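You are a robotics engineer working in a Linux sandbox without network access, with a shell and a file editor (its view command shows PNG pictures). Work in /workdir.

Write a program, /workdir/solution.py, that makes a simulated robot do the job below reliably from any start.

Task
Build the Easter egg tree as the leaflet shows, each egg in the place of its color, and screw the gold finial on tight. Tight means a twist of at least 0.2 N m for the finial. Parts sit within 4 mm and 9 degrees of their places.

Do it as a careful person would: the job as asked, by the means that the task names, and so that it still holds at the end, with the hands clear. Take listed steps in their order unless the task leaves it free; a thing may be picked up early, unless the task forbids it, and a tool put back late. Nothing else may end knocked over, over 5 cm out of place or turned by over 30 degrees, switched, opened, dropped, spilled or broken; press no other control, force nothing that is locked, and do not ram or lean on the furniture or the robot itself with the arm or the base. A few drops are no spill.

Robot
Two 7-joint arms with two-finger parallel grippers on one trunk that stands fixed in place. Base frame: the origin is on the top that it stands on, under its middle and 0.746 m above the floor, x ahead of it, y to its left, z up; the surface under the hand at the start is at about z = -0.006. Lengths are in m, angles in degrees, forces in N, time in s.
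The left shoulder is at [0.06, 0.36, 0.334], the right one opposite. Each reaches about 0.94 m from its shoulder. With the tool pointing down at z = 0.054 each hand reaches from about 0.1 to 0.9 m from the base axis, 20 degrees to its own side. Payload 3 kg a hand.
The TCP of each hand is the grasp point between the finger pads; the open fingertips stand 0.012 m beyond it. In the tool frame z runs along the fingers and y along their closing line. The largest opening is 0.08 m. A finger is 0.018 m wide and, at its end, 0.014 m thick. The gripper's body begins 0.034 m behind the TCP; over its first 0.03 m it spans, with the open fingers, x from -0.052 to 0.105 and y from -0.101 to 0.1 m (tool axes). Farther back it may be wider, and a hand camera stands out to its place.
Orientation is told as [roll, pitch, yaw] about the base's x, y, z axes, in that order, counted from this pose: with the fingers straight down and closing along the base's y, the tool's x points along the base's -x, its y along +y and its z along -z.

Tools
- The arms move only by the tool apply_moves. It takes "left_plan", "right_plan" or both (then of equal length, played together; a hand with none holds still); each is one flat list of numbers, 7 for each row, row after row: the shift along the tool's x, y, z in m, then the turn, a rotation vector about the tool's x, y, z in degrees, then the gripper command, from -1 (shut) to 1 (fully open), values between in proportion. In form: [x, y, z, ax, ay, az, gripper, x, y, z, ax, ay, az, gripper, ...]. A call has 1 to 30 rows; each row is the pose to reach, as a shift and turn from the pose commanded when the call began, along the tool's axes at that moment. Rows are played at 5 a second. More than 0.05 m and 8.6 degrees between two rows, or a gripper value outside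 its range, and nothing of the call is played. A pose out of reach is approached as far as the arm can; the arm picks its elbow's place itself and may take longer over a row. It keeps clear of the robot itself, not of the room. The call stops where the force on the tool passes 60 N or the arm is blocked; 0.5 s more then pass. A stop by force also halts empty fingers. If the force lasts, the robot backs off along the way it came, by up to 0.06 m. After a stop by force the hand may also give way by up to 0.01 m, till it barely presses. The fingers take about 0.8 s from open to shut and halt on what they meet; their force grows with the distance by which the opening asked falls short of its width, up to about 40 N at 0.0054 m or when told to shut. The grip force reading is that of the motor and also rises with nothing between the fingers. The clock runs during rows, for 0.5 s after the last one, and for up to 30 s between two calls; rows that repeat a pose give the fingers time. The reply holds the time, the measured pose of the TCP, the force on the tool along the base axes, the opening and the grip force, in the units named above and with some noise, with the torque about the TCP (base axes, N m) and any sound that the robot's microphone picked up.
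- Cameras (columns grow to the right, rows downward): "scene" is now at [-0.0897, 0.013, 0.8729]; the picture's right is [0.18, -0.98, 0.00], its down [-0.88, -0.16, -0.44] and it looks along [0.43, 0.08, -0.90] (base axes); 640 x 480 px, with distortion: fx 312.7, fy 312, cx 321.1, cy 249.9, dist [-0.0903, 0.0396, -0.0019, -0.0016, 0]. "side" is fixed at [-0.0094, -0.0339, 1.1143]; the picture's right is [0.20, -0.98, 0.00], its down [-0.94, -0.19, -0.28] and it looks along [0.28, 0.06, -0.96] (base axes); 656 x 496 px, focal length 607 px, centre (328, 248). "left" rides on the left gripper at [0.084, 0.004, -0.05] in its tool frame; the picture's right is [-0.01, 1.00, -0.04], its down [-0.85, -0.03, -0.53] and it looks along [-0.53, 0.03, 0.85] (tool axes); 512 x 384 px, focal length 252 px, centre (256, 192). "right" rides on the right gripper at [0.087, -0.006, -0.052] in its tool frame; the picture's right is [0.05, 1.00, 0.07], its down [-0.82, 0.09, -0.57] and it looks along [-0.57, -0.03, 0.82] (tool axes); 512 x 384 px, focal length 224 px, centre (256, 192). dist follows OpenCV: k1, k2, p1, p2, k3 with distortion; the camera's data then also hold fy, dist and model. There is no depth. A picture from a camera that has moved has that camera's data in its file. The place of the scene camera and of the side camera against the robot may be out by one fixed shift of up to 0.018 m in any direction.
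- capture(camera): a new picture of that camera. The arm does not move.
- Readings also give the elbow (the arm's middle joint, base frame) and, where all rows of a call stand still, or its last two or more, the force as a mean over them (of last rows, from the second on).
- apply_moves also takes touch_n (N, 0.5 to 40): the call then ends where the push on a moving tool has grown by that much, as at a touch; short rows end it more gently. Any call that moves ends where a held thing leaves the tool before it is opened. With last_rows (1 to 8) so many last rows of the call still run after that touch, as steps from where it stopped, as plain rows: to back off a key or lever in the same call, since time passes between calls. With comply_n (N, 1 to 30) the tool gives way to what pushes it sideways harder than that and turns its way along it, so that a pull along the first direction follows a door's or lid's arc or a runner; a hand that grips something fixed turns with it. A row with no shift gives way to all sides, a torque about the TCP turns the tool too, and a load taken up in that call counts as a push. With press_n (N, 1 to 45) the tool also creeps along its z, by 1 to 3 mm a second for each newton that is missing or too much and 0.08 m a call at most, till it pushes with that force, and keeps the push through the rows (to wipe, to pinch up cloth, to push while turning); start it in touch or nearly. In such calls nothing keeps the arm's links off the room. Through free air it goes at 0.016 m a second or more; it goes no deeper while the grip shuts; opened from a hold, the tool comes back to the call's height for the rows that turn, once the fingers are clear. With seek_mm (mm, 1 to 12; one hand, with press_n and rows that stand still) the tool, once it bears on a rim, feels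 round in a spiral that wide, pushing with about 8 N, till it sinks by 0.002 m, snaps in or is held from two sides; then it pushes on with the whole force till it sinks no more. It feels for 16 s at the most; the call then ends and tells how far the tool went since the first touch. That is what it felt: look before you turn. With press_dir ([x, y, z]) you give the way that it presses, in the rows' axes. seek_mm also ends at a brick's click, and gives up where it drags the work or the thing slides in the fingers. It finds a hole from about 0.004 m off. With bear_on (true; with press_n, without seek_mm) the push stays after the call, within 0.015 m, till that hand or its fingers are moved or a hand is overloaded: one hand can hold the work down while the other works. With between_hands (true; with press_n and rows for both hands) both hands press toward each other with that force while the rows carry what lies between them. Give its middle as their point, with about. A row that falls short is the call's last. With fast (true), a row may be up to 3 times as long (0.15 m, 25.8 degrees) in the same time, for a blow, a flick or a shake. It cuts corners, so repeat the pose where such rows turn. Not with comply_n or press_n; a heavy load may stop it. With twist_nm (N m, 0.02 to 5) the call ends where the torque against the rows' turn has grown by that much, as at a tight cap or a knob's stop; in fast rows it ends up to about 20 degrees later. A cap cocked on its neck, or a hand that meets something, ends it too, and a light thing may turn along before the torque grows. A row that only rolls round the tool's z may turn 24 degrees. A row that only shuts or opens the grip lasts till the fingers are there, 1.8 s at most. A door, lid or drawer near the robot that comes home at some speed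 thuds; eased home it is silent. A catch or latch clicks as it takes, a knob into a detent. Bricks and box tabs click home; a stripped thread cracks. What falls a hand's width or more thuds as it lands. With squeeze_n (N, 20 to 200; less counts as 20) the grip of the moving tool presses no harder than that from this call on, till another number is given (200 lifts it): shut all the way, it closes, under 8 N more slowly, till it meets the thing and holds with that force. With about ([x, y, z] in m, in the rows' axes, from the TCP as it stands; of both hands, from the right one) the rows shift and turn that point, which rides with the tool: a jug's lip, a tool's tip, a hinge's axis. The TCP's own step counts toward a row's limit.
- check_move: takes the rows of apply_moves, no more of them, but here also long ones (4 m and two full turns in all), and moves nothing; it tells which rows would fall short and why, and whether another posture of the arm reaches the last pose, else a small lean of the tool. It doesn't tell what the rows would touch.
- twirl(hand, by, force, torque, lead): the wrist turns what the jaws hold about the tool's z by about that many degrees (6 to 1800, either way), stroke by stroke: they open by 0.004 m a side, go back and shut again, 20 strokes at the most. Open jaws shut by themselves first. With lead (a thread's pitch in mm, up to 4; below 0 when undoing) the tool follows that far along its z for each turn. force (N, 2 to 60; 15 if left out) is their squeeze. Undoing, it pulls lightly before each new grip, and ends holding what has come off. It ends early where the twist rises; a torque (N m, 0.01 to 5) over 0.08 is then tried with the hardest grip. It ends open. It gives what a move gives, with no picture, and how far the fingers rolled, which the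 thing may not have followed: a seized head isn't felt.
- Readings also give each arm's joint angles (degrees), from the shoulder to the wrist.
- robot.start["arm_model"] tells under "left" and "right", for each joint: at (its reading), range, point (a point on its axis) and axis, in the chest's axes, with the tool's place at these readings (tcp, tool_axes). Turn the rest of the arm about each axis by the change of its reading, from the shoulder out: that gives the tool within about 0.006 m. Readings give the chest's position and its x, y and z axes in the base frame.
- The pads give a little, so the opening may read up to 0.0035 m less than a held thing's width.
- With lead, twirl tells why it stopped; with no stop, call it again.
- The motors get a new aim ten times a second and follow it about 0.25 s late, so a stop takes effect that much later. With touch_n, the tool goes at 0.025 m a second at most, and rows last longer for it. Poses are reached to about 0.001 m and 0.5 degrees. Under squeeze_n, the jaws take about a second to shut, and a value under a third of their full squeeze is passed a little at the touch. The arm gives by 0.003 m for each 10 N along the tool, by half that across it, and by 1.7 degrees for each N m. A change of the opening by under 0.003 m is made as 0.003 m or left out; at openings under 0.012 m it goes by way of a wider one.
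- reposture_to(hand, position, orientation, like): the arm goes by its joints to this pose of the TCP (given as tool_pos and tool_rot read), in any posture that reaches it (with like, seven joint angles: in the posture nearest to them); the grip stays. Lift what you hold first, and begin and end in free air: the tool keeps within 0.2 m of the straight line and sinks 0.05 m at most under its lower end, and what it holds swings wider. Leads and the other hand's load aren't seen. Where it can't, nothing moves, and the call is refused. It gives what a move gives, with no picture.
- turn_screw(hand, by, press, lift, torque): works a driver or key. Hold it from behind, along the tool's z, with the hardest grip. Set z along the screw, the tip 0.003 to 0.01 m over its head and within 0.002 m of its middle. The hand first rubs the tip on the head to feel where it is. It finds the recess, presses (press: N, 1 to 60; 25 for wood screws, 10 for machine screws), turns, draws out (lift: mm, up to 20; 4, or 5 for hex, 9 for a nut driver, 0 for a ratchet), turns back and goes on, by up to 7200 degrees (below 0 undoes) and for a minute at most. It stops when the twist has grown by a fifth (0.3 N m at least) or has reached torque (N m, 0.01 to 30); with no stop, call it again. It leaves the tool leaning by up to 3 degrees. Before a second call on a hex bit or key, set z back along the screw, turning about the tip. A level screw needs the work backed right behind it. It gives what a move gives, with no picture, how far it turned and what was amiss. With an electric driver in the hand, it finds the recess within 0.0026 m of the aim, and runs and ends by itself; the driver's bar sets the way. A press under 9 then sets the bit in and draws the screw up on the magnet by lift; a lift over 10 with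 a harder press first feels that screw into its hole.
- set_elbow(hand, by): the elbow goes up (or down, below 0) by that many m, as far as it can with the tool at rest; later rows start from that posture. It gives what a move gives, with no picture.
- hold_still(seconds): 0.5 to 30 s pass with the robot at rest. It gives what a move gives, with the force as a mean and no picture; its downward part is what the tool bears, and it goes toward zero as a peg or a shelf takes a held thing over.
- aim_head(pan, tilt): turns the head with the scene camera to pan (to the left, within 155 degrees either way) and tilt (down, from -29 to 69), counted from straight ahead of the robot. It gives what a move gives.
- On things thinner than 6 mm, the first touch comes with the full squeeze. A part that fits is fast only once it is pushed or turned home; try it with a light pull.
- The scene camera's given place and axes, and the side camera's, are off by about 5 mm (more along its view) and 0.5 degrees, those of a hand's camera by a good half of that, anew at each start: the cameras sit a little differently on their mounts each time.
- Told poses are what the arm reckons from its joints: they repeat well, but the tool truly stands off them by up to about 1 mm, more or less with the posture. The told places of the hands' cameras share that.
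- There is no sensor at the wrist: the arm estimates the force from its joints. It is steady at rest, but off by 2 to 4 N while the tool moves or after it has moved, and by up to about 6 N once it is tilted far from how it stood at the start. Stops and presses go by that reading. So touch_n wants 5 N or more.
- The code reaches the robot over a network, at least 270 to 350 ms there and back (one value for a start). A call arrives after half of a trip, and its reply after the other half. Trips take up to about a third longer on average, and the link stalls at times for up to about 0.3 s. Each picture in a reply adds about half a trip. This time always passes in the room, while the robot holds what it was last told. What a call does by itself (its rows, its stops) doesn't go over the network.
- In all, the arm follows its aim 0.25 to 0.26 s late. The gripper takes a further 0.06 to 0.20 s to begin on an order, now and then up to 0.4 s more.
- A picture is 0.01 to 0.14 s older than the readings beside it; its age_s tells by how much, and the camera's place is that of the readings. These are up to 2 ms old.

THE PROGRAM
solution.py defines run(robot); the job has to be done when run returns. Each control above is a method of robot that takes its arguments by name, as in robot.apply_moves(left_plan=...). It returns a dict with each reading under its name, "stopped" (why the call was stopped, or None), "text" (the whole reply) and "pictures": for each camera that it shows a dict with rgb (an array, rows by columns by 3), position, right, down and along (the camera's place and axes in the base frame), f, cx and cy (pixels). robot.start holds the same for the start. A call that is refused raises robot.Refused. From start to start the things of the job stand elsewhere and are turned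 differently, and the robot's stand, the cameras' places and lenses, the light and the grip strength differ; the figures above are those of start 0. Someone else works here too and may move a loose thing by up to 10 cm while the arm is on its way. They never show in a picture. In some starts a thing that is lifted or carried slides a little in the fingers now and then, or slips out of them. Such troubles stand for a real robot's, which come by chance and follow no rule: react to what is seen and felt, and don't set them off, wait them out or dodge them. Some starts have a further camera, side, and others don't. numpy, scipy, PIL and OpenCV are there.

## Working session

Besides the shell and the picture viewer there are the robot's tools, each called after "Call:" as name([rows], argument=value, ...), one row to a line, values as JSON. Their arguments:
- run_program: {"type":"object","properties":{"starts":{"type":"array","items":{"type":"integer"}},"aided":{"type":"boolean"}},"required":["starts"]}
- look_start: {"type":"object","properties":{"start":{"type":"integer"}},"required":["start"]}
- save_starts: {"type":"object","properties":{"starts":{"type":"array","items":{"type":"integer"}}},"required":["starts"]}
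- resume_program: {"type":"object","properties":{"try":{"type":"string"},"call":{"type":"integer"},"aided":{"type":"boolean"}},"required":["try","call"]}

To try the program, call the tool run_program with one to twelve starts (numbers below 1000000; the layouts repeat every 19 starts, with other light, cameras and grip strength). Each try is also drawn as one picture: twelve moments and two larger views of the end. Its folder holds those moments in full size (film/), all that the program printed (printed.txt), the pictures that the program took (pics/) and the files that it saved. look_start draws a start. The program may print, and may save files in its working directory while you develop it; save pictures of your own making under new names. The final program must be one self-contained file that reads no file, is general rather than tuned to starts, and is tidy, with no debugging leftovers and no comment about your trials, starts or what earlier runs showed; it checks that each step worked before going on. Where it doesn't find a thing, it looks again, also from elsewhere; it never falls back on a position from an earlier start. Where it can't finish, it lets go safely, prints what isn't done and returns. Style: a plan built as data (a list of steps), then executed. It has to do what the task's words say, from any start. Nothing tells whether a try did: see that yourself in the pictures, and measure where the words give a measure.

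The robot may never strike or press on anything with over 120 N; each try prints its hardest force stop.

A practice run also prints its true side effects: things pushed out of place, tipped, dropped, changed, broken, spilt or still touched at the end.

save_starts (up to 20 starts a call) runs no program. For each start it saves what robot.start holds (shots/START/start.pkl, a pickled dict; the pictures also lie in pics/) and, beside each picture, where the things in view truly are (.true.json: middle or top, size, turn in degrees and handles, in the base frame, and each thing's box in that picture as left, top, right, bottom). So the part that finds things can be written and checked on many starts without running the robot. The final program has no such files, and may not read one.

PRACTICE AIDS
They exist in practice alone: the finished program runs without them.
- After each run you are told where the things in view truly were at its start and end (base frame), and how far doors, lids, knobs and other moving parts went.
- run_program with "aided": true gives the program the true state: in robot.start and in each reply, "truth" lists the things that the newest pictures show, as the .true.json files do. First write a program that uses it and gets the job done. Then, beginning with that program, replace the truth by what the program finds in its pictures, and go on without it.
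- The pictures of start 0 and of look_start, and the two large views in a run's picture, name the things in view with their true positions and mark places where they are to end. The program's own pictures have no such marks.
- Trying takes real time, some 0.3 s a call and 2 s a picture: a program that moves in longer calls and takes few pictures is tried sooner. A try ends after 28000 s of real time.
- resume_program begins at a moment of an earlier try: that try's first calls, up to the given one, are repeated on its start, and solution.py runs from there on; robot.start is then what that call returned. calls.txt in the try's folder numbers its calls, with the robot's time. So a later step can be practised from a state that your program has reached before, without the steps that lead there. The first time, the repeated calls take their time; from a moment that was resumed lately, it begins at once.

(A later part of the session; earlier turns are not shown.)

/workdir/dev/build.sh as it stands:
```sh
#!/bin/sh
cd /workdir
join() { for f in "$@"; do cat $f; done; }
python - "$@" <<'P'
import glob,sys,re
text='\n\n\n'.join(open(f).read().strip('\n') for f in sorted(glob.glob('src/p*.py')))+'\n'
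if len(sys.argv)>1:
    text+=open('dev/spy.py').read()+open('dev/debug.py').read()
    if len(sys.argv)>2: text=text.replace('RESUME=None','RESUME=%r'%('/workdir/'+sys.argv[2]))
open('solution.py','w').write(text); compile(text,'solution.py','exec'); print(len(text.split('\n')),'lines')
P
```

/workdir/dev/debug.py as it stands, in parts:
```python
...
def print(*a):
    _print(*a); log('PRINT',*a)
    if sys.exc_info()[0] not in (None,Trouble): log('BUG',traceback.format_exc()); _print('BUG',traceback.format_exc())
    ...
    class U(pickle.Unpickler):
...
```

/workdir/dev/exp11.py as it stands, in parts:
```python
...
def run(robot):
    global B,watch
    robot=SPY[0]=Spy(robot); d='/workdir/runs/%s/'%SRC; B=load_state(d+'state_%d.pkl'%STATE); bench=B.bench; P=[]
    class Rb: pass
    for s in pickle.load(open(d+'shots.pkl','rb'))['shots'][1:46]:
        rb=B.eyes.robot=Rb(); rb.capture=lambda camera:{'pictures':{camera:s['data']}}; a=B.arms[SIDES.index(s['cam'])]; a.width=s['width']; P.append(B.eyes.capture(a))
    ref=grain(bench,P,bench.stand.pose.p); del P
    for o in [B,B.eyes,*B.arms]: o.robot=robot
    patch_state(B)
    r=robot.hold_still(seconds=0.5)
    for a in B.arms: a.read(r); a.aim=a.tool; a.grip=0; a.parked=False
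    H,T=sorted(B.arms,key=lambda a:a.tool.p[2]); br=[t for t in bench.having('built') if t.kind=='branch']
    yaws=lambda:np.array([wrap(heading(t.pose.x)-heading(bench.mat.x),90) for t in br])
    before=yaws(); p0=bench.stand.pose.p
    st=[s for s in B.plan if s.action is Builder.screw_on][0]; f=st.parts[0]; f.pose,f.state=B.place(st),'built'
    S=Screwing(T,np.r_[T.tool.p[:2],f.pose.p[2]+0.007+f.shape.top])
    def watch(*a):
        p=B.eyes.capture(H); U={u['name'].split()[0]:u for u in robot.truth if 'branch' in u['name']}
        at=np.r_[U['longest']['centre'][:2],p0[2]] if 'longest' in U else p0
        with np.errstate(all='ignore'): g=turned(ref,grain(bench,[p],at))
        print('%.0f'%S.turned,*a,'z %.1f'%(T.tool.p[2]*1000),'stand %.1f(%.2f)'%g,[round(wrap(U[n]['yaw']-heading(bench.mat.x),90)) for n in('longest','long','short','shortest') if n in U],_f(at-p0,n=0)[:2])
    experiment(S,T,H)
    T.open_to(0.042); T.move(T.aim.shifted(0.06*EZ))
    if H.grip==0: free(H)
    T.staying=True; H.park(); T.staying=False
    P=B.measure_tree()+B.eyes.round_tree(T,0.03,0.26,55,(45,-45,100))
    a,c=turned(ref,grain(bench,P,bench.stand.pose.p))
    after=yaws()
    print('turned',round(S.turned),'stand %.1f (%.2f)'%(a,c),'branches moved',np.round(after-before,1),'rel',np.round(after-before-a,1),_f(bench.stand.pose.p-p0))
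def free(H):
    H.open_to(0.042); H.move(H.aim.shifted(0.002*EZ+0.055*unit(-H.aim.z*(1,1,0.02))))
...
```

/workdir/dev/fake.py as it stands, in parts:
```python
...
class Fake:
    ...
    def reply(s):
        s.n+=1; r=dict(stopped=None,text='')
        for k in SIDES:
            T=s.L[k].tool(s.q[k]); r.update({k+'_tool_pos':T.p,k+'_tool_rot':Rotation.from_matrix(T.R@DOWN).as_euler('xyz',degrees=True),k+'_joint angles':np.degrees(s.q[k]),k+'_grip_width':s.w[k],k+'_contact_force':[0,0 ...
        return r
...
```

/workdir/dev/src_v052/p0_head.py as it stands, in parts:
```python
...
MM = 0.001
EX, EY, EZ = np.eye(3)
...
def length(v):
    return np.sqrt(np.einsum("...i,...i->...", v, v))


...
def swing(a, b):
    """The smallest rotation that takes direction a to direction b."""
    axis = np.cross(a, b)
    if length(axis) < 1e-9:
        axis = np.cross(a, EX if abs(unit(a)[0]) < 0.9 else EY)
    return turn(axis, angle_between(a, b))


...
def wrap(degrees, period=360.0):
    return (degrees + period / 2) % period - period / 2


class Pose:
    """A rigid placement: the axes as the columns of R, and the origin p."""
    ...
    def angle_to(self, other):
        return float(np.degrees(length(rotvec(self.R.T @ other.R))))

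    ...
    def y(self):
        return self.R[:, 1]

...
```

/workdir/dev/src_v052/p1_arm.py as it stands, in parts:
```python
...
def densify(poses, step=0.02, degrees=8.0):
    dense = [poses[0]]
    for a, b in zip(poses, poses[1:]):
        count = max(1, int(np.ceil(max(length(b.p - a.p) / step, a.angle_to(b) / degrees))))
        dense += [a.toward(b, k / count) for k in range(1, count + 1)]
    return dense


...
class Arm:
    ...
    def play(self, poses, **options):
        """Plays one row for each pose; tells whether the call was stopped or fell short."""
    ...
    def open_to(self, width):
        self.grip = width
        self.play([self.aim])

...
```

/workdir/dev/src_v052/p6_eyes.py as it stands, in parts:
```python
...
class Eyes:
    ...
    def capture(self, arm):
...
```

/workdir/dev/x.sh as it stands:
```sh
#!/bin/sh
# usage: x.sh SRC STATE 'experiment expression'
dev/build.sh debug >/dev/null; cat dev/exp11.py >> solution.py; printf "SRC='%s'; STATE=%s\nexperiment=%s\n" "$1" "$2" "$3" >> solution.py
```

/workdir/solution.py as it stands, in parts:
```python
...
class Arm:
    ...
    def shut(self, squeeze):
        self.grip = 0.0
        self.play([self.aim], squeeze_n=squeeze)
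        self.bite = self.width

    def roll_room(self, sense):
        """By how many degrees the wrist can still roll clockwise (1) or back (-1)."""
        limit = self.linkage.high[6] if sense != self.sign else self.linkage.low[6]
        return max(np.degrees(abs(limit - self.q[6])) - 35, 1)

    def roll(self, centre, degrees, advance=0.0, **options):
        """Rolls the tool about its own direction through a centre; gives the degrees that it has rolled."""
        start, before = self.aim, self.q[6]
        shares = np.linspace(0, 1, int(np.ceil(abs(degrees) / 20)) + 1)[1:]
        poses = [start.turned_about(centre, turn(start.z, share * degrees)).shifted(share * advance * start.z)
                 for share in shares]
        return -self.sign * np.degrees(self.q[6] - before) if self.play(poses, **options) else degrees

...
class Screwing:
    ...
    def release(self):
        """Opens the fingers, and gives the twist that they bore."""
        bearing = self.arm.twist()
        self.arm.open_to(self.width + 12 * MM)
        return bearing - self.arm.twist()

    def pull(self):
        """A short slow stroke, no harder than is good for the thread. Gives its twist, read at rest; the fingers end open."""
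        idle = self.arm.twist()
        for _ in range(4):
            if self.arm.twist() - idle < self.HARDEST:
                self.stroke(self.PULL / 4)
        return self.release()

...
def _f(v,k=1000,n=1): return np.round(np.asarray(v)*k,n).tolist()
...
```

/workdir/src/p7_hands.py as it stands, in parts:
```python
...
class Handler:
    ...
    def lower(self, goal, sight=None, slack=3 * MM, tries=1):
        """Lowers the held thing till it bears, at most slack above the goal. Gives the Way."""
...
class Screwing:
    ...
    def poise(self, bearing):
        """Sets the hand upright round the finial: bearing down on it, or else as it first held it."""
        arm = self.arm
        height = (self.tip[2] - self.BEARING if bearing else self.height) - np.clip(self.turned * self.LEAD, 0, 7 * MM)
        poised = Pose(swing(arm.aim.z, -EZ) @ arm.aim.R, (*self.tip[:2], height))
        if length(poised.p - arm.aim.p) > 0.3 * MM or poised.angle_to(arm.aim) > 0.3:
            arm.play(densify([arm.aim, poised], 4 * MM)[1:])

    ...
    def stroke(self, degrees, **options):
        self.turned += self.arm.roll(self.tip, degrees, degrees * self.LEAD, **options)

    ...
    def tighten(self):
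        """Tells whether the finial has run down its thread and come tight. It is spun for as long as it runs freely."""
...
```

Call:
resume_program(try="050_start76", call=390, aided=true)

```text
start 76: the program ran to its end; ended at 875 s after 147 calls; force stops 1, the hardest at 60 N; side effects: the hand isn't clear of et branch3; picture: runs/058_start76/film.png
truly, at the start (base frame, m): longest branch middle [0.361, 0.333, 0.024], turned 86.0 degrees; spacer bead middle [0.472, -0.049, 0.016], turned -168.0 degrees; pink peg egg middle [0.499, 0.13, 0.024], turned 79.0 degrees; blue peg egg middle [0.437, -0.224, 0.024], turned -119.0 degrees; long branch middle [0.488, 0.333, 0.024], turned 80.0 degrees; spacer bead middle [0.218, 0.259, 0.016], turned -115.0 degrees; yellow peg egg middle [0.269, 0.018, 0.024], turned 102.0 degrees; green peg egg middle [0.446, -0.298, 0.024], turned 145.0 degrees; short branch middle [0.275, 0.324, 0.024], turned 80.0 degrees; spacer bead middle [0.17, 0.17, 0.008], turned 75.0 degrees; blue peg egg middle [0.36, -0.131, 0.024], turned -44.0 degrees; pink peg egg middle [0.582, -0.34, 0.009], turned 148.0 degrees; shortest branch middle [0.421, 0.334, 0.024], turned 102.0 degrees; spacer bead middle [0.144, -0.044, 0.008], turned 6.0 degrees; green peg egg middle [0.522, -0.203, 0.024], turned -56.0 degrees; yellow peg egg middle [0.348, -0.3, 0.024], turned -141.0 degrees
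truly, at the end (base frame, m): longest branch middle [0.401, 0.081, 0.06], turned 90.0 degrees; spacer bead middle [0.401, 0.081, 0.074], turned 44.0 degrees; pink peg egg middle [0.272, -0.153, 0.024], turned 94.0 degrees; blue peg egg middle [0.437, -0.224, 0.024], turned -119.0 degrees; long branch middle [0.401, 0.081, 0.098], turned 0.0 degrees; spacer bead middle [0.401, 0.081, 0.15], turned 63.0 degrees; yellow peg egg middle [0.269, 0.018, 0.024], turned 102.0 degrees; green peg egg middle [0.446, -0.298, 0.024], turned 145.0 degrees; short branch middle [0.402, 0.081, 0.136], turned 90.0 degrees; spacer bead middle [0.401, 0.081, 0.188], turned 99.0 degrees; blue peg egg middle [0.36, -0.131, 0.024], turned -44.0 degrees; pink peg egg middle [0.582, -0.34, 0.009], turned 148.0 degrees; shortest branch middle [0.401, 0.081, 0.174], turned 0.0 degrees; spacer bead middle [0.402, 0.081, 0.112], turned 110.0 degrees; green peg egg middle [0.523, -0.203, 0.024], turned -56.0 degrees; yellow peg egg middle [0.348, -0.3, 0.024], turned -141.0 degrees
The finial takes 0.55 N m after 5.6 turns.
True
243:-0.00/0N/230 512:0.03/24N/218 782:-0.11/22N/217 1051:0.06/23N/216 1321:0.04/24N/216 1590:0.09/24N/215 1859:0.32/0N/214 1875:0.31/25N/213 1891:0.30/24N/213 1907:0.37/23N/213 1923:0.34/22N/213 1939:0.59/23N/213 1955:0.42/22N/213 1971:0.69/19N/213 1987:0.46/20N/213 2003:0.55/19N/213
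turned 2003 stand -2.0 (0.20) branches moved [-1.3 -1.8 -3.  -4. ] rel [ 0.7  0.2 -1.  -2. ] [2.7, -1.1, 1.0]
```

```bash
cd /workdir && grep -n -B3 -A4 "stopped\|force" runs/058_start76/log.txt | cut -c1-260 | head -60; tail -30 runs/058_start76/log.txt | grep -v fit | cut -c1-160
```

```text
57-57 746.1 apply l [0.398, 0.0814, 0.226] [0.3, -0.1, 137.2] F [-0.6, 1.3, -1.3] 0.04 w 0.0413  
58-58 749.7 apply l [0.3983, 0.0817, 0.2258] [-0.2, 0.3, 47.2] F [-1.1, -0.1, -0.4] 0.1 w 0.0413  
59-59 751.7 apply l [0.3993, 0.0806, 0.2148] [-0.9, 0.0, 46.8] F [-6.4, 5.1, 24.8] -0.01 w 0.0413  
60:60 753.0 apply l [0.3989, 0.0807, 0.2146] [-0.6, 0.2, 46.7] F [0.0, 1.2, 1.3] 0.1 w 0.0294  ['stopped in row 1 (left hand): the force on the tool passed its limit at 60 N (the readings are from after the stop); the commanded pose is now the mea']
61-61 756.4 apply l [0.4002, 0.081, 0.2138] [0.0, 0.3, 154.0] F [0.2, -1.2, 0.0] 0.2 w 0.0294  
62-62 757.4 apply l [0.4002, 0.0809, 0.2138] [0.1, 0.4, 150.0] F [-0.8, -2.0, -1.1] 0.27 w 0.0294  
63-63 758.4 apply l [0.4001, 0.0807, 0.2137] [0.1, 0.5, 146.2] F [-1.4, -1.2, -0.3] 0.29 w 0.0294  
64-64 759.4 apply l [0.4, 0.081, 0.2138] [0.1, 0.6, 142.4] F [1.6, -2.9, -1.9] 0.33 w 0.0294  
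127 837.2 apply r [0.4025, -0.0998, 0.0613] [0.1, 59.6, -88.4] F [-0.1, 0.2, -1.4] -0.11 w 0.0424  
128 839.4 repos r [0.4233, -0.1696, 0.2012] [28.8, 32.4, -20.9] F [0.4, 2.0, -0.9] -0.03 w 0.0424 [15, -4, -2, 148, 51, 58, 7] 
129 841.6 repos r [0.4368, -0.3202, 0.3348] [0.1, 0.0, 6.1] F [1.1, 0.0, -0.3] -0.08 w 0.0424 [5, -30, 1, 148, 1, 62, -1] 
130 843.5 repos l [0.4367, 0.1278, 0.2904] [-1.8, -10.5, -120.3] F [-2.0, -1.1, 1.4] -0.05 w 0.0411 [24, -14, 4, 140, 14, 57, -100] 
131 844.8 repos l [0.4476, 0.1446, 0.2903] [0.1, -14.4, -128.5] F [-0.3, -0.5, 0.8] 0.04 w 0.0411 [24, -13, 1, 139, 17, 58, -114] 
132 capture left #0
133 848.2 repos l [0.3358, 0.1303, 0.2904] [0.0, -14.6, -38.2] F [-1.4, 0.2, 2.2] 0.09 w 0.0411 [-5, -54, 47, 162, 49, 54, -33] 
134 capture left #1
135 851.3 repos l [0.2991, 0.0919, 0.2893] [6.5, -10.9, -7.2] F [-0.5, 2.8, -1.7] 0.1 w 0.0411 [22, -38, 32, 158, 8, 52, 37] 
136 853.9 repos l [0.2844, 0.0351, 0.2643] [0.2, -29.3, 21.6] F [0.3, 0.0, -1.2] 0.27 w 0.0411 [46, -22, 19, 154, -30, 49, 106] 
137 capture left #2
138 857.6 repos l [0.3161, 0.0706, 0.2801] [6.5, -11.0, -13.2] F [-1.2, -0.6, -1.0] 0.12 w 0.0411 [42, -27, 11, 156, -9, 47, 45] 
139 859.8 repos l [0.3595, 0.1202, 0.2094] [-0.1, -9.2, -43.3] F [-1.2, -0.1, 0.9] 0.06 w 0.0411 [34, -20, 6, 164, 6, 28, -9] 
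140 capture left #3
141 862.6 repos l [0.3594, 0.077, 0.2899] [-0.3, -5.2, 1.2] F [0.5, 1.4, -0.3] -0.01 w 0.0411 [38, -23, 7, 150, -1, 49, 46] 
142 865.0 repos l [0.3622, 0.0377, 0.2099] [-0.1, -9.1, 46.9] F [0.4, 1.7, 1.1] 0.01 w 0.0411 [38, -7, 11, 146, -12, 42, 105] 
143 capture left #4
144 868.2 repos l [0.3597, 0.0768, 0.2902] [-0.3, -5.2, 1.0] F [-1.0, -1.7, -1.5] 0.12 w 0.0411 [38, -23, 6, 150, -2, 49, 46] 
145 872.6 repos l [0.4365, 0.127, 0.2899] [-2.1, -10.5, -120.2] F [-3.0, -0.8, 1.0] -0.1 w 0.0411 [27, -14, 1, 140, 13, 57, -100] 
146 874.0 repos l [0.4445, 0.1195, 0.2102] [0.2, -9.3, -138.1] F [-1.1, -0.3, 1.0] 0.03 w 0.0411 [29, -4, 1, 143, 13, 45, -118] 
147 capture left #5
PRINT turned 2003 stand -2.0 (0.20) branches moved [-1.3 -1.8 -3.  -4. ] rel [ 0.7  0.2 -1.  -2. ] [2.7, -1.1, 1.0]
```

```bash
cd /workdir && grep "apply l" runs/058_start76/log.txt | sed 's/, /,/g' | awk '{print $1,$5,$6,$8,$9,$11}' | sed -n '8,16p;20,26p;30,33p;40,43p;50,53p;66,82p;108,125p'
```

```text
9 [0.3994,0.081,0.2193] [-0.8,0.2,42.2] [-6.1,4.2,22.6] 0.08 0.0416
10 [0.3991,0.0813,0.2192] [-0.4,0.2,42.3] [-5.3,5.8,22.9] 0.04 0.0294
11 [0.3991,0.0817,0.2185] [-0.2,0.1,148.8] [-6.3,7.3,25.5] 0.04 0.0294
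12 [0.3991,0.0817,0.2185] [-0.2,0.1,144.8] [-7.3,4.8,22.6] 0.14 0.0294
13 [0.3992,0.0815,0.2185] [-0.2,0.1,140.8] [-6.5,5.7,24.0] 0.07 0.0294
14 [0.399,0.0817,0.2184] [-0.2,0.3,136.9] [-4.9,6.1,25.4] 0.1 0.0294
15 [0.3992,0.0815,0.2184] [-0.2,0.2,133.0] [-4.2,4.8,23.5] 0.18 0.0294
16 [0.3988,0.0818,0.2184] [-0.2,0.3,133.0] [-0.2,1.2,0.6] 0.15 0.0416
17 [0.3985,0.0814,0.2292] [0.2,0.0,133.0] [-0.2,0.2,-1.4] -0.01 0.0416
21 [0.3991,0.0814,0.2175] [-0.3,0.0,150.5] [-5.2,6.8,22.6] 0.09 0.0294
22 [0.3991,0.0814,0.2174] [-0.3,0.0,146.6] [-5.8,6.3,24.5] 0.02 0.0294
23 [0.3991,0.0814,0.2174] [-0.2,0.1,142.6] [-4.2,5.0,23.3] 0.05 0.0294
24 [0.3993,0.0813,0.2174] [-0.2,0.1,138.6] [-3.5,6.0,23.3] 0.17 0.0294
25 [0.3991,0.0815,0.2174] [-0.1,0.2,134.6] [-6.4,5.3,22.5] 0.03 0.0294
26 [0.3989,0.0815,0.2174] [-0.2,0.2,134.6] [-0.8,1.6,0.2] 0.14 0.0413
27 [0.3988,0.0812,0.2287] [0.2,0.0,134.6] [-1.3,-1.3,-1.1] 0.03 0.0413
31 [0.3989,0.0815,0.2166] [-0.1,-0.2,151.8] [-4.1,6.7,24.1] 0.08 0.0294
32 [0.399,0.0815,0.2166] [-0.1,-0.1,147.8] [-4.5,7.3,22.6] 0.09 0.0294
33 [0.399,0.0815,0.2166] [-0.1,-0.1,143.8] [-4.2,6.2,23.7] 0.04 0.0294
34 [0.399,0.0814,0.2166] [-0.1,0.0,139.9] [-3.4,7.0,25.5] 0.05 0.0294
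41 [0.3992,0.0813,0.2156] [-0.5,-0.2,152.7] [-4.7,4.7,21.3] 0.02 0.0294
42 [0.3993,0.0813,0.2156] [-0.4,-0.1,148.8] [-6.1,6.7,23.6] -0.01 0.0294
43 [0.3993,0.0813,0.2155] [-0.4,-0.1,144.7] [-4.8,6.5,23.8] 0.13 0.0294
44 [0.3993,0.0812,0.2155] [-0.3,0.0,140.8] [-5.9,4.4,24.2] 0.1 0.0294
51 [0.3995,0.0813,0.2146] [-0.2,-0.2,153.3] [-5.0,6.4,24.9] -0.01 0.0294
52 [0.3995,0.0813,0.2146] [-0.2,-0.2,149.2] [-4.6,6.1,24.2] 0.01 0.0294
53 [0.3995,0.0813,0.2146] [-0.1,-0.1,145.2] [-1.0,3.7,22.9] 0.14 0.0294
54 [0.3995,0.0812,0.2146] [-0.1,-0.1,141.2] [-2.1,2.8,22.4] 0.18 0.0294
67 [0.3993,0.0819,0.2251] [0.2,-0.1,137.5] [0.1,0.7,-0.9] 0.1 0.0413
68 [0.3993,0.0819,0.225] [-0.2,-0.1,47.4] [0.8,0.0,-2.7] 0.07 0.0413
69 [0.4006,0.0808,0.2134] [-1.0,-0.2,47.0] [-6.9,4.6,24.1] 0.07 0.0413
70 [0.4006,0.0807,0.2134] [-0.8,0.0,46.9] [-6.6,5.2,24.8] -0.01 0.0291
71 [0.4006,0.0807,0.2134] [-0.8,0.0,43.1] [-5.9,5.0,25.1] 0.32 0.0291
72 [0.4007,0.0807,0.2134] [-0.8,0.0,39.2] [-5.6,6.1,24.5] 0.35 0.0291
73 [0.4008,0.0807,0.2134] [-0.8,-0.1,35.4] [-6.9,5.2,25.2] 0.25 0.0291
74 [0.4008,0.0807,0.2134] [-0.8,-0.1,31.3] [-6.8,4.1,25.2] 0.37 0.0291
75 [0.4006,0.081,0.2135] [-0.9,-0.1,31.2] [0.1,-0.5,2.7] 0.06 0.0411
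76 [0.4005,0.0811,0.2135] [-0.9,-0.1,31.2] [0.4,-0.4,1.5] 0.13 0.0291
77 [0.4006,0.081,0.2134] [-0.6,0.0,27.4] [-6.6,2.4,23.7] 0.37 0.0291
78 [0.4006,0.081,0.2133] [-0.6,-0.1,23.2] [-6.3,5.5,25.8] 0.34 0.0291
79 [0.4007,0.0809,0.2133] [-0.6,-0.1,19.5] [-5.9,5.0,24.2] 0.32 0.0291
80 [0.4008,0.0809,0.2133] [-0.6,-0.1,15.6] [-6.3,4.7,24.4] 0.31 0.0291
81 [0.4008,0.081,0.2135] [-0.6,-0.1,15.5] [-0.5,1.4,-0.6] 0.01 0.0411
82 [0.4008,0.0809,0.2135] [-0.6,-0.1,15.5] [-0.5,1.2,-1.0] 0.05 0.0291
83 [0.4009,0.081,0.2133] [-0.5,-0.3,11.7] [-3.4,4.7,26.2] 0.37 0.0291
109 [0.4014,0.0802,0.2132] [0.1,-0.7,-59.7] [-2.7,-1.0,23.2] 0.59 0.0291
110 [0.4013,0.0801,0.2132] [0.1,-0.7,-63.9] [-1.1,0.1,19.0] 0.77 0.0291
111 [0.4015,0.0801,0.2134] [0.1,-0.7,-63.9] [-1.1,0.6,1.5] 0.08 0.0411
112 [0.4014,0.0801,0.2134] [0.0,-0.7,-63.9] [-1.4,0.7,0.7] 0.08 0.0291
113 [0.4017,0.0803,0.2132] [0.2,-0.7,-67.8] [-0.5,0.3,16.2] 0.73 0.0291
114 [0.4016,0.0804,0.2131] [0.2,-0.5,-72.1] [-0.7,0.2,20.2] 0.58 0.0291
115 [0.4016,0.0803,0.2131] [0.3,-0.5,-76.0] [-0.3,0.3,19.3] 0.51 0.0291
116 [0.4015,0.0805,0.2132] [0.2,-0.3,-80.0] [-0.6,0.3,19.6] 0.55 0.0291
117 [0.4017,0.0805,0.2134] [0.2,-0.2,-80.0] [-0.4,0.5,-0.7] 0.09 0.0411
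118 [0.4016,0.0805,0.2134] [0.2,-0.2,-80.0] [0.3,0.1,-1.0] 0.16 0.0291
119 [0.4017,0.0802,0.2132] [0.4,-0.7,-84.1] [3.3,0.8,19.6] 0.55 0.0294
120 [0.4017,0.0802,0.2132] [0.4,-0.7,-88.0] [0.0,2.0,21.3] 0.54 0.0294
121 [0.4017,0.0804,0.2131] [0.4,-0.3,-92.2] [-0.3,0.4,18.3] 0.55 0.0294
122 [0.4017,0.0805,0.2131] [0.4,-0.2,-96.4] [0.1,3.1,18.9] 0.57 0.0291
123 [0.4018,0.0807,0.2133] [0.4,-0.3,-96.4] [-0.8,1.8,-0.3] 0.02 0.0411
124 [0.4019,0.0807,0.2133] [0.4,-0.3,-96.4] [-0.6,1.7,-0.4] 0.03 0.0411
125 [0.3988,0.0817,0.264] [0.3,-0.2,-97.3] [-1.9,-1.8,0.2] 0.02 0.0411
```

```bash
cd /workdir && cp dev/src_v052/p7_hands.py dev/src_v052/p8_job.py src/ && cat > dev/e_tmp.py <<'E'
from dev.ed import sub
sub('''    """Turns a finial that the hand holds on its stud, stroke by stroke."""
''','''    """Turns a finial that the hand holds on its stud, stroke by stroke.

    The hand bears down as it turns, so that the stand grips the mat and stays in line with its branches.
    """
''')
sub('''    def grip_again(self, sense, room):
        """Shuts the fingers, after rolling them back if the wrist has less room than that."""
        arm = self.arm
        sunk = np.clip(self.turned * self.LEAD, 0, 7 * MM)
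        centred = Pose(swing(arm.aim.z, -EZ) @ arm.aim.R, (*self.centre[:2], self.height - sunk))
        if length(centred.p - arm.aim.p) > 0.3 * MM or centred.angle_to(arm.aim) > 0.3:
            arm.play([centred])
''','''    def poise(self, lower=0.0):
        """Aims the hand upright at the finial, or so much lower."""
        arm = self.arm
        sunk = np.clip(self.turned * self.LEAD, 0, 7 * MM)
        poised = Pose(swing(arm.aim.z, -EZ) @ arm.aim.R, (*self.centre[:2], self.height - sunk - lower))
        if length(poised.p - arm.aim.p) > 0.3 * MM or poised.angle_to(arm.aim) > 0.3:
            arm.play(densify([arm.aim, poised], 4 * MM)[1:])

    def grip_again(self, sense, room):
        """Shuts the fingers, after rolling them back if the wrist has less room than that."""
        arm = self.arm
        self.poise()
''')
sub('''                self.grip_again(1, self.PULL if twists[-1] > self.FREE else 120)
''','''                self.grip_again(1, self.PULL if twists[-1] > self.FREE else 120)
                self.poise(self.GIVE)
''')
sub('''    DRAGS =''','''    GIVE = 7 * MM  # of the arm, under a push of about 20 N
    DRAGS =''')
E
python -m dev.e_tmp; sed -i 's/S=Screwing(T,np.r_.*$/S=Screwing(T,T.tool.p)/; s/S\.tip/S.centre/' dev/exp11.py; sed -i "s/^    after=yaws()/    after=yaws(); T.park()/" dev/exp11.py; dev/x.sh 050_start76 310 real
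```

```text
(no output)
```

Call:
resume_program(try="050_start76", call=390, aided=true)

```text
start 76: the program ran to its end; ended at 892 s after 164 calls; force stops 0; side effects: none; picture: runs/059_start76/film.png
truly, at the start (base frame, m): longest branch middle [0.361, 0.333, 0.024], turned 86.0 degrees; spacer bead middle [0.472, -0.049, 0.016], turned -168.0 degrees; pink peg egg middle [0.499, 0.13, 0.024], turned 79.0 degrees; blue peg egg middle [0.437, -0.224, 0.024], turned -119.0 degrees; long branch middle [0.488, 0.333, 0.024], turned 80.0 degrees; spacer bead middle [0.218, 0.259, 0.016], turned -115.0 degrees; yellow peg egg middle [0.269, 0.018, 0.024], turned 102.0 degrees; green peg egg middle [0.446, -0.298, 0.024], turned 145.0 degrees; short branch middle [0.275, 0.324, 0.024], turned 80.0 degrees; spacer bead middle [0.17, 0.17, 0.008], turned 75.0 degrees; blue peg egg middle [0.36, -0.131, 0.024], turned -44.0 degrees; pink peg egg middle [0.582, -0.34, 0.009], turned 148.0 degrees; shortest branch middle [0.421, 0.334, 0.024], turned 102.0 degrees; spacer bead middle [0.144, -0.044, 0.008], turned 6.0 degrees; green peg egg middle [0.522, -0.203, 0.024], turned -56.0 degrees; yellow peg egg middle [0.348, -0.3, 0.024], turned -141.0 degrees
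truly, at the end (base frame, m): longest branch middle [0.4, 0.082, 0.06], turned 91.0 degrees; spacer bead middle [0.401, 0.082, 0.074], turned 45.0 degrees; pink peg egg middle [0.272, -0.153, 0.024], turned 94.0 degrees; blue peg egg middle [0.437, -0.224, 0.024], turned -119.0 degrees; long branch middle [0.401, 0.082, 0.098], turned 2.0 degrees; spacer bead middle [0.401, 0.081, 0.15], turned 64.0 degrees; yellow peg egg middle [0.269, 0.018, 0.024], turned 102.0 degrees; green peg egg middle [0.446, -0.298, 0.024], turned 145.0 degrees; short branch middle [0.401, 0.082, 0.136], turned 91.0 degrees; spacer bead middle [0.4, 0.081, 0.188], turned 100.0 degrees; blue peg egg middle [0.36, -0.131, 0.024], turned -44.0 degrees; pink peg egg middle [0.582, -0.34, 0.009], turned 148.0 degrees; shortest branch middle [0.401, 0.082, 0.174], turned 1.0 degrees; spacer bead middle [0.401, 0.082, 0.112], turned 111.0 degrees; green peg egg middle [0.523, -0.204, 0.024], turned -56.0 degrees; yellow peg egg middle [0.348, -0.301, 0.024], turned -141.0 degrees
The finial takes 0.24 N m after 5.6 turns.
True
243:0.03/1N/230 512:0.03/16N/230 781:-0.00/16N/228 1050:-0.03/13N/227 1319:0.04/15N/226 1589:0.09/15N/226 1858:0.28/16N/224 1874:0.37/14N/225 1890:0.41/14N/224 1906:0.48/16N/225 1922:0.50/16N/225 1938:0.49/15N/224 1954:0.68/13N/225 1970:0.29/11N/223 1986:0.60/14N/224 2002:0.24/13N/224
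turned 2002 stand -1.9 (0.19) branches moved [-0.6 -0.7 -2.1 -2.9] rel [ 1.2  1.2 -0.2 -1.1] [1.3, -0.5, 0.9]
```

```bash
cd /workdir && sed -i 's/    GIVE = 7 \* MM/    GIVE = 9 * MM/' src/p7_hands.py; dev/x.sh 050_start82 306 real; for r in 050_start97 050_start100 049_start99; do grep -n "STEP screw" runs/$r/log.txt; grep -A25 "to_take longest branch" runs/$r/log.txt | tail -22 | grep -v fit | sed 's/, /,/g' | awk '{print $1,$3,$4,$11}' | tr '\n' ';'; echo; done
```

```text
558:==== STEP screw the finial on tight call 301
376 repos l 0.0315;377 left #99 ;378 apply l 0.0315;379 apply l 0.0315;380 apply l 0.0315;381 apply l 0.0315;382 apply l 0.0165;383 apply r 0.0279;384 apply r 0.0279;385 apply r 0.0279;386 apply r 0.0279;387 apply r 0.0279;388 apply r 0.0399;389 apply r 0.0399;390 apply r 0.0399;391 apply r 0.0282;392 apply r 0.0282;393 apply r 0.0282;394 apply r 0.0282;395 apply r 0.0282;396 apply r 0.0282;
612:==== STEP screw the finial on tight call 346
399 repos r 0.031;400 repos r 0.031;401 right #102 ;402 apply r 0.031;403 apply r 0.031;404 apply r 0.031;405 apply r 0.031;406 apply r 0.0164;407 apply l 0.0275;408 apply l 0.0275;409 apply l 0.0275;410 apply l 0.0275;411 apply l 0.0275;412 apply l 0.0396;413 apply l 0.0396;414 apply l 0.0396;415 apply l 0.0277;416 apply l 0.0275;417 apply l 0.0275;418 apply l 0.0275;419 apply l 0.0275;
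764:==== STEP screw the finial on tight call 450
500 repos r 0.0317;501 repos r 0.0317;502 right #117 ;503 apply r 0.0317;504 apply r 0.0317;505 apply r 0.0173;506 apply l 0.0292;507 apply l 0.0292;508 apply l 0.0292;509 apply l 0.0292;510 apply l 0.0292;511 apply l 0.0412;512 apply l 0.0412;513 apply l 0.0412;514 apply l 0.0292;515 apply l 0.0292;516 apply l 0.0292;517 apply l 0.0292;518 apply l 0.0292;519 apply l 0.0292;520 apply l 0.0414;
```

Call:
resume_program(try="050_start82", call=380, aided=true)

```text
start 82: the program ran to its end; ended at 920 s after 178 calls; force stops 0; side effects: none; picture: runs/060_start82/film.png
truly, at the start (base frame, m): longest branch middle [0.327, 0.301, 0.027], turned 98.0 degrees; spacer bead middle [0.491, -0.166, 0.019], turned -145.0 degrees; pink peg egg middle [0.437, -0.236, 0.027], turned -34.0 degrees; blue peg egg middle [0.349, -0.359, 0.013], turned 175.0 degrees; long branch middle [0.431, 0.317, 0.027], turned 94.0 degrees; spacer bead middle [0.198, 0.197, 0.019], turned -60.0 degrees; yellow peg egg middle [0.526, -0.035, 0.017], turned 36.0 degrees; green peg egg middle [0.561, -0.236, 0.013], turned 74.0 degrees; short branch middle [0.248, 0.294, 0.027], turned 86.0 degrees; spacer bead middle [0.523, -0.3, 0.019], turned 35.0 degrees; blue peg egg middle [0.315, -0.071, 0.027], turned 175.0 degrees; pink peg egg middle [0.205, 0.29, 0.027], turned 96.0 degrees; shortest branch middle [0.377, 0.292, 0.027], turned 93.0 degrees; spacer bead middle [0.205, -0.143, 0.019], turned 161.0 degrees; green peg egg middle [0.293, -0.154, 0.027], turned 21.0 degrees; yellow peg egg middle [0.35, -0.141, 0.027], turned 173.0 degrees
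truly, at the end (base frame, m): longest branch middle [0.375, 0.066, 0.06], turned 93.0 degrees; spacer bead middle [0.375, 0.067, 0.074], turned -60.0 degrees; pink peg egg middle [0.437, -0.236, 0.027], turned -34.0 degrees; blue peg egg middle [0.349, -0.359, 0.013], turned 175.0 degrees; long branch middle [0.375, 0.066, 0.096], turned -179.0 degrees; spacer bead middle [0.376, 0.067, 0.18], turned -120.0 degrees; yellow peg egg middle [0.326, -0.243, 0.02], turned 136.0 degrees; green peg egg middle [0.561, -0.236, 0.013], turned 74.0 degrees; short branch middle [0.376, 0.066, 0.132], turned 90.0 degrees; spacer bead middle [0.375, 0.067, 0.109], turned 105.0 degrees; blue peg egg middle [0.315, -0.071, 0.027], turned 175.0 degrees; pink peg egg middle [0.205, 0.29, 0.027], turned 96.0 degrees; shortest branch middle [0.376, 0.067, 0.167], turned 180.0 degrees; spacer bead middle [0.376, 0.067, 0.145], turned 22.0 degrees; green peg egg middle [0.293, -0.154, 0.027], turned 21.0 degrees; yellow peg egg middle [0.35, -0.142, 0.027], turned 173.0 degrees
The finial takes 0.72 N m after 6.6 turns.
True
113:-0.03/0N/221 381:-0.01/20N/220 648:0.04/19N/219 916:-0.13/20N/218 1184:0.01/20N/217 1451:-0.09/21N/217 1720:-0.08/21N/216 1988:0.05/22N/215 2256:0.36/20N/214 2272:0.36/22N/215 2288:0.48/23N/214 2304:0.60/22N/215 2320:0.30/22N/215 2336:0.66/22N/215 2340:0.55/19N/214 2344:0.61/22N/215 2360:0.64/20N/215 2376:0.72/19N/215
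turned 2376 stand -2.9 (0.30) branches moved [-1.4 -5.3 -6.2 -7.4] rel [ 1.5 -2.4 -3.2 -4.4] [3.4, -1.0, 0.5]
```

```bash
cd /workdir && cat >> dev/exp11.py <<'E'
def true_yaws(T):
    R=SPY[0]; R.capture(camera=T.side); U={u['name'].split()[0]:u['yaw'] for u in R.truth}
    return np.array([U.get(n,np.nan) for n in('finial','tree','longest','long','short','shortest')])
def seen(S,T,H):
    R=SPY[0]; R.aim_head(pan=150,tilt=-20); R.capture(camera='scene'); R.capture(camera=H.side); y0=true_yaws(T); print(y0,len(R.truth))
    old=S.release; last=[y0[0],0]
    def rel():
        F=T.reply[T.side+'_contact_force']; t=old(); y=true_yaws(T); d=S.turned-last[1]
        print('%.0f: %.2f %.0fN lost %.0f'%(S.turned,t,F[2],wrap(d+y[0]-last[0])),*['%.0f'%v for v in wrap(y-y0)[1:]]); last[:]=y[0],S.turned; return t
    S.release=rel; print(S.tighten()); R.aim_head(pan=0,tilt=62)
E
dev/x.sh 050_start82 306 seen
```

```text
(no output)
```

Call:
resume_program(try="050_start82", call=380, aided=true)

```text
start 82: the program ran to its end; ended at 919 s after 187 calls; force stops 0; side effects: none; picture: runs/061_start82/film.png
truly, at the start (base frame, m): longest branch middle [0.327, 0.301, 0.027], turned 98.0 degrees; spacer bead middle [0.491, -0.166, 0.019], turned -145.0 degrees; pink peg egg middle [0.437, -0.236, 0.027], turned -34.0 degrees; blue peg egg middle [0.349, -0.359, 0.013], turned 175.0 degrees; long branch middle [0.431, 0.317, 0.027], turned 94.0 degrees; spacer bead middle [0.198, 0.197, 0.019], turned -60.0 degrees; yellow peg egg middle [0.526, -0.035, 0.017], turned 36.0 degrees; green peg egg middle [0.561, -0.236, 0.013], turned 74.0 degrees; short branch middle [0.248, 0.294, 0.027], turned 86.0 degrees; spacer bead middle [0.523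, -0.3, 0.019], turned 35.0 degrees; blue peg egg middle [0.315, -0.071, 0.027], turned 175.0 degrees; pink peg egg middle [0.205, 0.29, 0.027], turned 96.0 degrees; shortest branch middle [0.377, 0.292, 0.027], turned 93.0 degrees; spacer bead middle [0.205, -0.143, 0.019], turned 161.0 degrees; green peg egg middle [0.293, -0.154, 0.027], turned 21.0 degrees; yellow peg egg middle [0.35, -0.141, 0.027], turned 173.0 degrees
truly, at the end (base frame, m): longest branch middle [0.374, 0.066, 0.06], turned 94.0 degrees; spacer bead middle [0.374, 0.066, 0.074], turned -58.0 degrees; pink peg egg middle [0.437, -0.236, 0.027], turned -34.0 degrees; blue peg egg middle [0.349, -0.359, 0.013], turned 175.0 degrees; long branch middle [0.374, 0.066, 0.096], turned -178.0 degrees; spacer bead middle [0.375, 0.066, 0.18], turned -118.0 degrees; yellow peg egg middle [0.326, -0.242, 0.02], turned 136.0 degrees; green peg egg middle [0.561, -0.236, 0.013], turned 74.0 degrees; short branch middle [0.375, 0.066, 0.132], turned 92.0 degrees; spacer bead middle [0.374, 0.066, 0.109], turned 106.0 degrees; blue peg egg middle [0.315, -0.071, 0.027], turned 175.0 degrees; pink peg egg middle [0.205, 0.29, 0.027], turned 96.0 degrees; shortest branch middle [0.375, 0.066, 0.167], turned -179.0 degrees; spacer bead middle [0.375, 0.066, 0.145], turned 23.0 degrees; green peg egg middle [0.293, -0.154, 0.027], turned 21.0 degrees; yellow peg egg middle [0.351, -0.142, 0.027], turned 173.0 degrees
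[-114.  -85.   95. -174.   96. -174.] 16
113: -0.09 1N lost -0 0 0 -1 0 0
380: 0.21 21N lost 1 0 0 -3 -3 -2
396: -0.02 22N lost 1 0 0 -3 -2 -2
649: -0.06 20N lost 0 0 0 -3 -2 -2
916: -0.09 19N lost 1 0 0 -3 -2 -2
1184: -0.06 22N lost 0 0 0 -3 -2 -2
1452: -0.05 17N lost -0 0 0 -3 -2 -2
1720: -0.02 20N lost 0 -1 0 -3 -3 -2
1988: -0.02 21N lost -1 -1 0 -3 -3 -2
2256: 0.27 20N lost 0 -1 0 -3 -3 -3
2272: 0.36 23N lost 1 -1 0 -3 -3 -3
2288: 0.38 23N lost 1 -1 0 -3 -3 -3
2304: 0.50 22N lost 1 -1 -1 -3 -3 -3
2320: 0.38 21N lost 2 -1 -1 -3 -4 -4
2336: 0.52 22N lost 2 -1 -1 -3 -4 -4
2344: 0.77 22N lost 2 -1 -1 -4 -4 -5
The finial takes 0.77 N m after 6.5 turns.
True
turned 2344 stand -1.8 (0.29) branches moved [-1.1 -4.1 -4.9 -5.8] rel [ 0.7 -2.3 -3.1 -4. ] [2.9, -1.3, 0.5]
```

```bash
cd /workdir && grep "finial takes" runs/050_start82/printed.txt; cat >> dev/exp11.py <<'E'
def fine(S,T,H):
    R=SPY[0]; R.aim_head(pan=150,tilt=-20); R.capture(camera='scene'); R.capture(camera=H.side); y0=true_yaws(T)
    def beads(): return np.array([u['yaw'] for u in sorted((u for u in R.truth if 'bead' in u['name']),key=lambda u:u['centre'][2])])
    def show(tag):
        y=true_yaws(T); U={u['name'].split()[0]:u for u in R.truth}
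        print(tag,*['%.0f'%v for v in wrap(y-y0)],beads(),_f(U['longest']['centre'],n=0),_f(U['shortest']['centre'],n=0),[U[n]['tilt'] for n in('tree','longest','long')],H.reply[H.side+'_contact_force'])
    S.stroke(T.roll_room(1)); S.pull(); show('first'); S.poise(); show('poise'); T.roll(S.centre,-T.roll_room(-1)); show('back'); T.shut(200); show('shut'); S.poise(S.GIVE); show('push')
    for k in range(5): S.stroke(50); show('roll')
    S.release(); show('open'); raise SystemExit
E
dev/x.sh 050_start82 306 fine; sed -i 's/    S.release(); show(.open.); raise SystemExit/    S.release(); show("open")/' solution.py
```

```text
The finial takes 0.82 N m after 6.6 turns.
```

Call:
resume_program(try="050_start82", call=380, aided=true)

```text
start 82: the program ran to its end; ended at 721 s after 56 calls; force stops 0; side effects: none; picture: runs/062_start82/film.png
truly, at the start (base frame, m): longest branch middle [0.327, 0.301, 0.027], turned 98.0 degrees; spacer bead middle [0.491, -0.166, 0.019], turned -145.0 degrees; pink peg egg middle [0.437, -0.236, 0.027], turned -34.0 degrees; blue peg egg middle [0.349, -0.359, 0.013], turned 175.0 degrees; long branch middle [0.431, 0.317, 0.027], turned 94.0 degrees; spacer bead middle [0.198, 0.197, 0.019], turned -60.0 degrees; yellow peg egg middle [0.526, -0.035, 0.017], turned 36.0 degrees; green peg egg middle [0.561, -0.236, 0.013], turned 74.0 degrees; short branch middle [0.248, 0.294, 0.027], turned 86.0 degrees; spacer bead middle [0.523, -0.3, 0.019], turned 35.0 degrees; blue peg egg middle [0.315, -0.071, 0.027], turned 175.0 degrees; pink peg egg middle [0.205, 0.29, 0.027], turned 96.0 degrees; shortest branch middle [0.377, 0.292, 0.027], turned 93.0 degrees; spacer bead middle [0.205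, -0.143, 0.019], turned 161.0 degrees; green peg egg middle [0.293, -0.154, 0.027], turned 21.0 degrees; yellow peg egg middle [0.35, -0.141, 0.027], turned 173.0 degrees
truly, at the end (base frame, m): longest branch middle [0.372, 0.067, 0.061], turned 95.0 degrees; spacer bead middle [0.372, 0.067, 0.074], turned -57.0 degrees; pink peg egg middle [0.437, -0.236, 0.027], turned -34.0 degrees; blue peg egg middle [0.349, -0.359, 0.013], turned 175.0 degrees; long branch middle [0.372, 0.067, 0.096], turned -177.0 degrees; spacer bead middle [0.372, 0.067, 0.18], turned -115.0 degrees; yellow peg egg middle [0.326, -0.242, 0.02], turned 136.0 degrees; green peg egg middle [0.561, -0.236, 0.013], turned 74.0 degrees; short branch middle [0.372, 0.066, 0.131], turned 93.0 degrees; spacer bead middle [0.372, 0.067, 0.109], turned 108.0 degrees; blue peg egg middle [0.315, -0.071, 0.027], turned 175.0 degrees; pink peg egg middle [0.205, 0.29, 0.027], turned 96.0 degrees; shortest branch middle [0.372, 0.066, 0.167], turned -176.0 degrees; spacer bead middle [0.372, 0.067, 0.145], turned 26.0 degrees; green peg egg middle [0.293, -0.154, 0.027], turned 21.0 degrees; yellow peg egg middle [0.35, -0.141, 0.027], turned 173.0 degrees
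first -113 0 0 -1 -1 0 [ -54.  110.   28. -113.] [372.0, 66.0, 61.0] [372.0, 67.0, 167.0] [0, 0, 0] [0.4, -0.3, 3.4]
poise -113 0 0 -1 -1 0 [ -54.  110.   28. -113.] [372.0, 67.0, 61.0] [372.0, 67.0, 167.0] [0, 0, 0] [0.4, -0.2, 3.5]
back -113 0 0 -1 -1 0 [ -55.  110.   27. -113.] [372.0, 67.0, 61.0] [372.0, 67.0, 167.0] [0, 0, 0] [0.2, 0.0, 3.5]
shut -113 0 0 -1 -1 0 [ -55.  110.   27. -113.] [372.0, 66.0, 61.0] [372.0, 67.0, 167.0] [0, 0, 0] [0.4, 0.0, 3.3]
push -113 0 0 -1 -1 0 [ -55.  110.   27. -113.] [372.0, 66.0, 61.0] [372.0, 67.0, 167.0] [0, 0, 0] [0.3, 0.0, 3.3]
roll -163 0 0 -1 -1 -1 [ -55.  109.   27. -114.] [372.0, 67.0, 61.0] [372.0, 67.0, 167.0] [0, 0, 0] [0.5, -0.4, 2.2]
roll 147 0 0 -2 -2 -1 [ -56.  109.   26. -114.] [372.0, 66.0, 61.0] [372.0, 66.0, 167.0] [0, 0, 0] [0.5, -0.6, 2.1]
roll 98 0 0 -2 -2 -2 [ -56.  109.   26. -115.] [372.0, 66.0, 61.0] [372.0, 66.0, 167.0] [0, 0, 0] [0.7, -0.5, 2.2]
roll 48 0 0 -3 -2 -2 [ -57.  108.   26. -115.] [372.0, 67.0, 61.0] [372.0, 66.0, 167.0] [0, 0, 0] [0.5, -0.1, 2.1]
roll -2 0 0 -3 -3 -2 [ -57.  108.   26. -115.] [372.0, 67.0, 61.0] [372.0, 66.0, 167.0] [0, 0, 0] [0.7, -0.4, 2.1]
open -2 0 0 -3 -3 -2 [ -57.  108.   26. -115.] [372.0, 67.0, 61.0] [372.0, 66.0, 167.0] [0, 0, 0] [0.8, 0.6, 2.1]
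turned 363 stand -0.3 (0.30) branches moved [-0.  -2.9 -3.  -3.2] rel [ 0.3 -2.7 -2.8 -2.9] [0.5, -0.7, 0.5]
```

```bash
cd /workdir && cat >> dev/exp11.py <<'E'
def fence(S,T,H,w=0.008):
    H.open_to(H.width+w); seen(S,T,H); free(H)
E
dev/x.sh 050_start82 306 fence
```

```text
(no output)
```

Call:
resume_program(try="050_start82", call=380, aided=true)

```text
start 82: the program ran to its end; ended at 866 s after 142 calls; force stops 0; side effects: none; picture: runs/063_start82/film.png
truly, at the start (base frame, m): longest branch middle [0.327, 0.301, 0.027], turned 98.0 degrees; spacer bead middle [0.491, -0.166, 0.019], turned -145.0 degrees; pink peg egg middle [0.437, -0.236, 0.027], turned -34.0 degrees; blue peg egg middle [0.349, -0.359, 0.013], turned 175.0 degrees; long branch middle [0.431, 0.317, 0.027], turned 94.0 degrees; spacer bead middle [0.198, 0.197, 0.019], turned -60.0 degrees; yellow peg egg middle [0.526, -0.035, 0.017], turned 36.0 degrees; green peg egg middle [0.561, -0.236, 0.013], turned 74.0 degrees; short branch middle [0.248, 0.294, 0.027], turned 86.0 degrees; spacer bead middle [0.523, -0.3, 0.019], turned 35.0 degrees; blue peg egg middle [0.315, -0.071, 0.027], turned 175.0 degrees; pink peg egg middle [0.205, 0.29, 0.027], turned 96.0 degrees; shortest branch middle [0.377, 0.292, 0.027], turned 93.0 degrees; spacer bead middle [0.205, -0.143, 0.019], turned 161.0 degrees; green peg egg middle [0.293, -0.154, 0.027], turned 21.0 degrees; yellow peg egg middle [0.35, -0.141, 0.027], turned 173.0 degrees
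truly, at the end (base frame, m): longest branch middle [0.375, 0.067, 0.061], turned 91.0 degrees; spacer bead middle [0.375, 0.068, 0.074], turned -58.0 degrees; pink peg egg middle [0.437, -0.236, 0.027], turned -34.0 degrees; blue peg egg middle [0.349, -0.359, 0.013], turned 175.0 degrees; long branch middle [0.375, 0.068, 0.096], turned -178.0 degrees; spacer bead middle [0.375, 0.068, 0.18], turned -117.0 degrees; yellow peg egg middle [0.326, -0.242, 0.02], turned 136.0 degrees; green peg egg middle [0.561, -0.236, 0.013], turned 74.0 degrees; short branch middle [0.375, 0.068, 0.132], turned 92.0 degrees; spacer bead middle [0.375, 0.068, 0.109], turned 106.0 degrees; blue peg egg middle [0.315, -0.071, 0.027], turned 175.0 degrees; pink peg egg middle [0.205, 0.29, 0.027], turned 96.0 degrees; shortest branch middle [0.376, 0.068, 0.167], turned -178.0 degrees; spacer bead middle [0.375, 0.068, 0.145], turned 24.0 degrees; green peg egg middle [0.293, -0.154, 0.027], turned 21.0 degrees; yellow peg egg middle [0.35, -0.142, 0.027], turned 173.0 degrees
[-114.  -84.   95. -174.   96. -174.] 16
113: -0.00 1N lost -0 -1 0 0 0 0
381: -0.03 17N lost 1 -1 -1 -1 -1 0
648: -0.03 18N lost 1 -2 -1 -1 -1 -1
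916: -0.01 18N lost 1 -2 -1 -1 -1 -1
1184: 0.03 20N lost 1 -2 -1 -1 -1 -1
1452: 0.09 20N lost -1 -2 -2 -2 -2 -1
1720: 0.03 18N lost -0 -2 -2 -2 -2 -1
1989: -0.02 18N lost -1 -2 -2 -2 -2 -2
2218: 0.16 -0N lost -4 -4 -4 -4 -4 -3
2234: 0.19 22N lost 0 -5 -5 -5 -5 -4
2238: 0.80 22N lost 2 -5 -4 -4 -4 -4
The finial takes 0.80 N m after 6.2 turns.
True
turned 2238 stand -4.3 (0.30) branches moved [-4.1 -4.5 -4.9 -5.4] rel [ 0.2 -0.2 -0.6 -1. ] [3.7, 0.3, 0.7]
```

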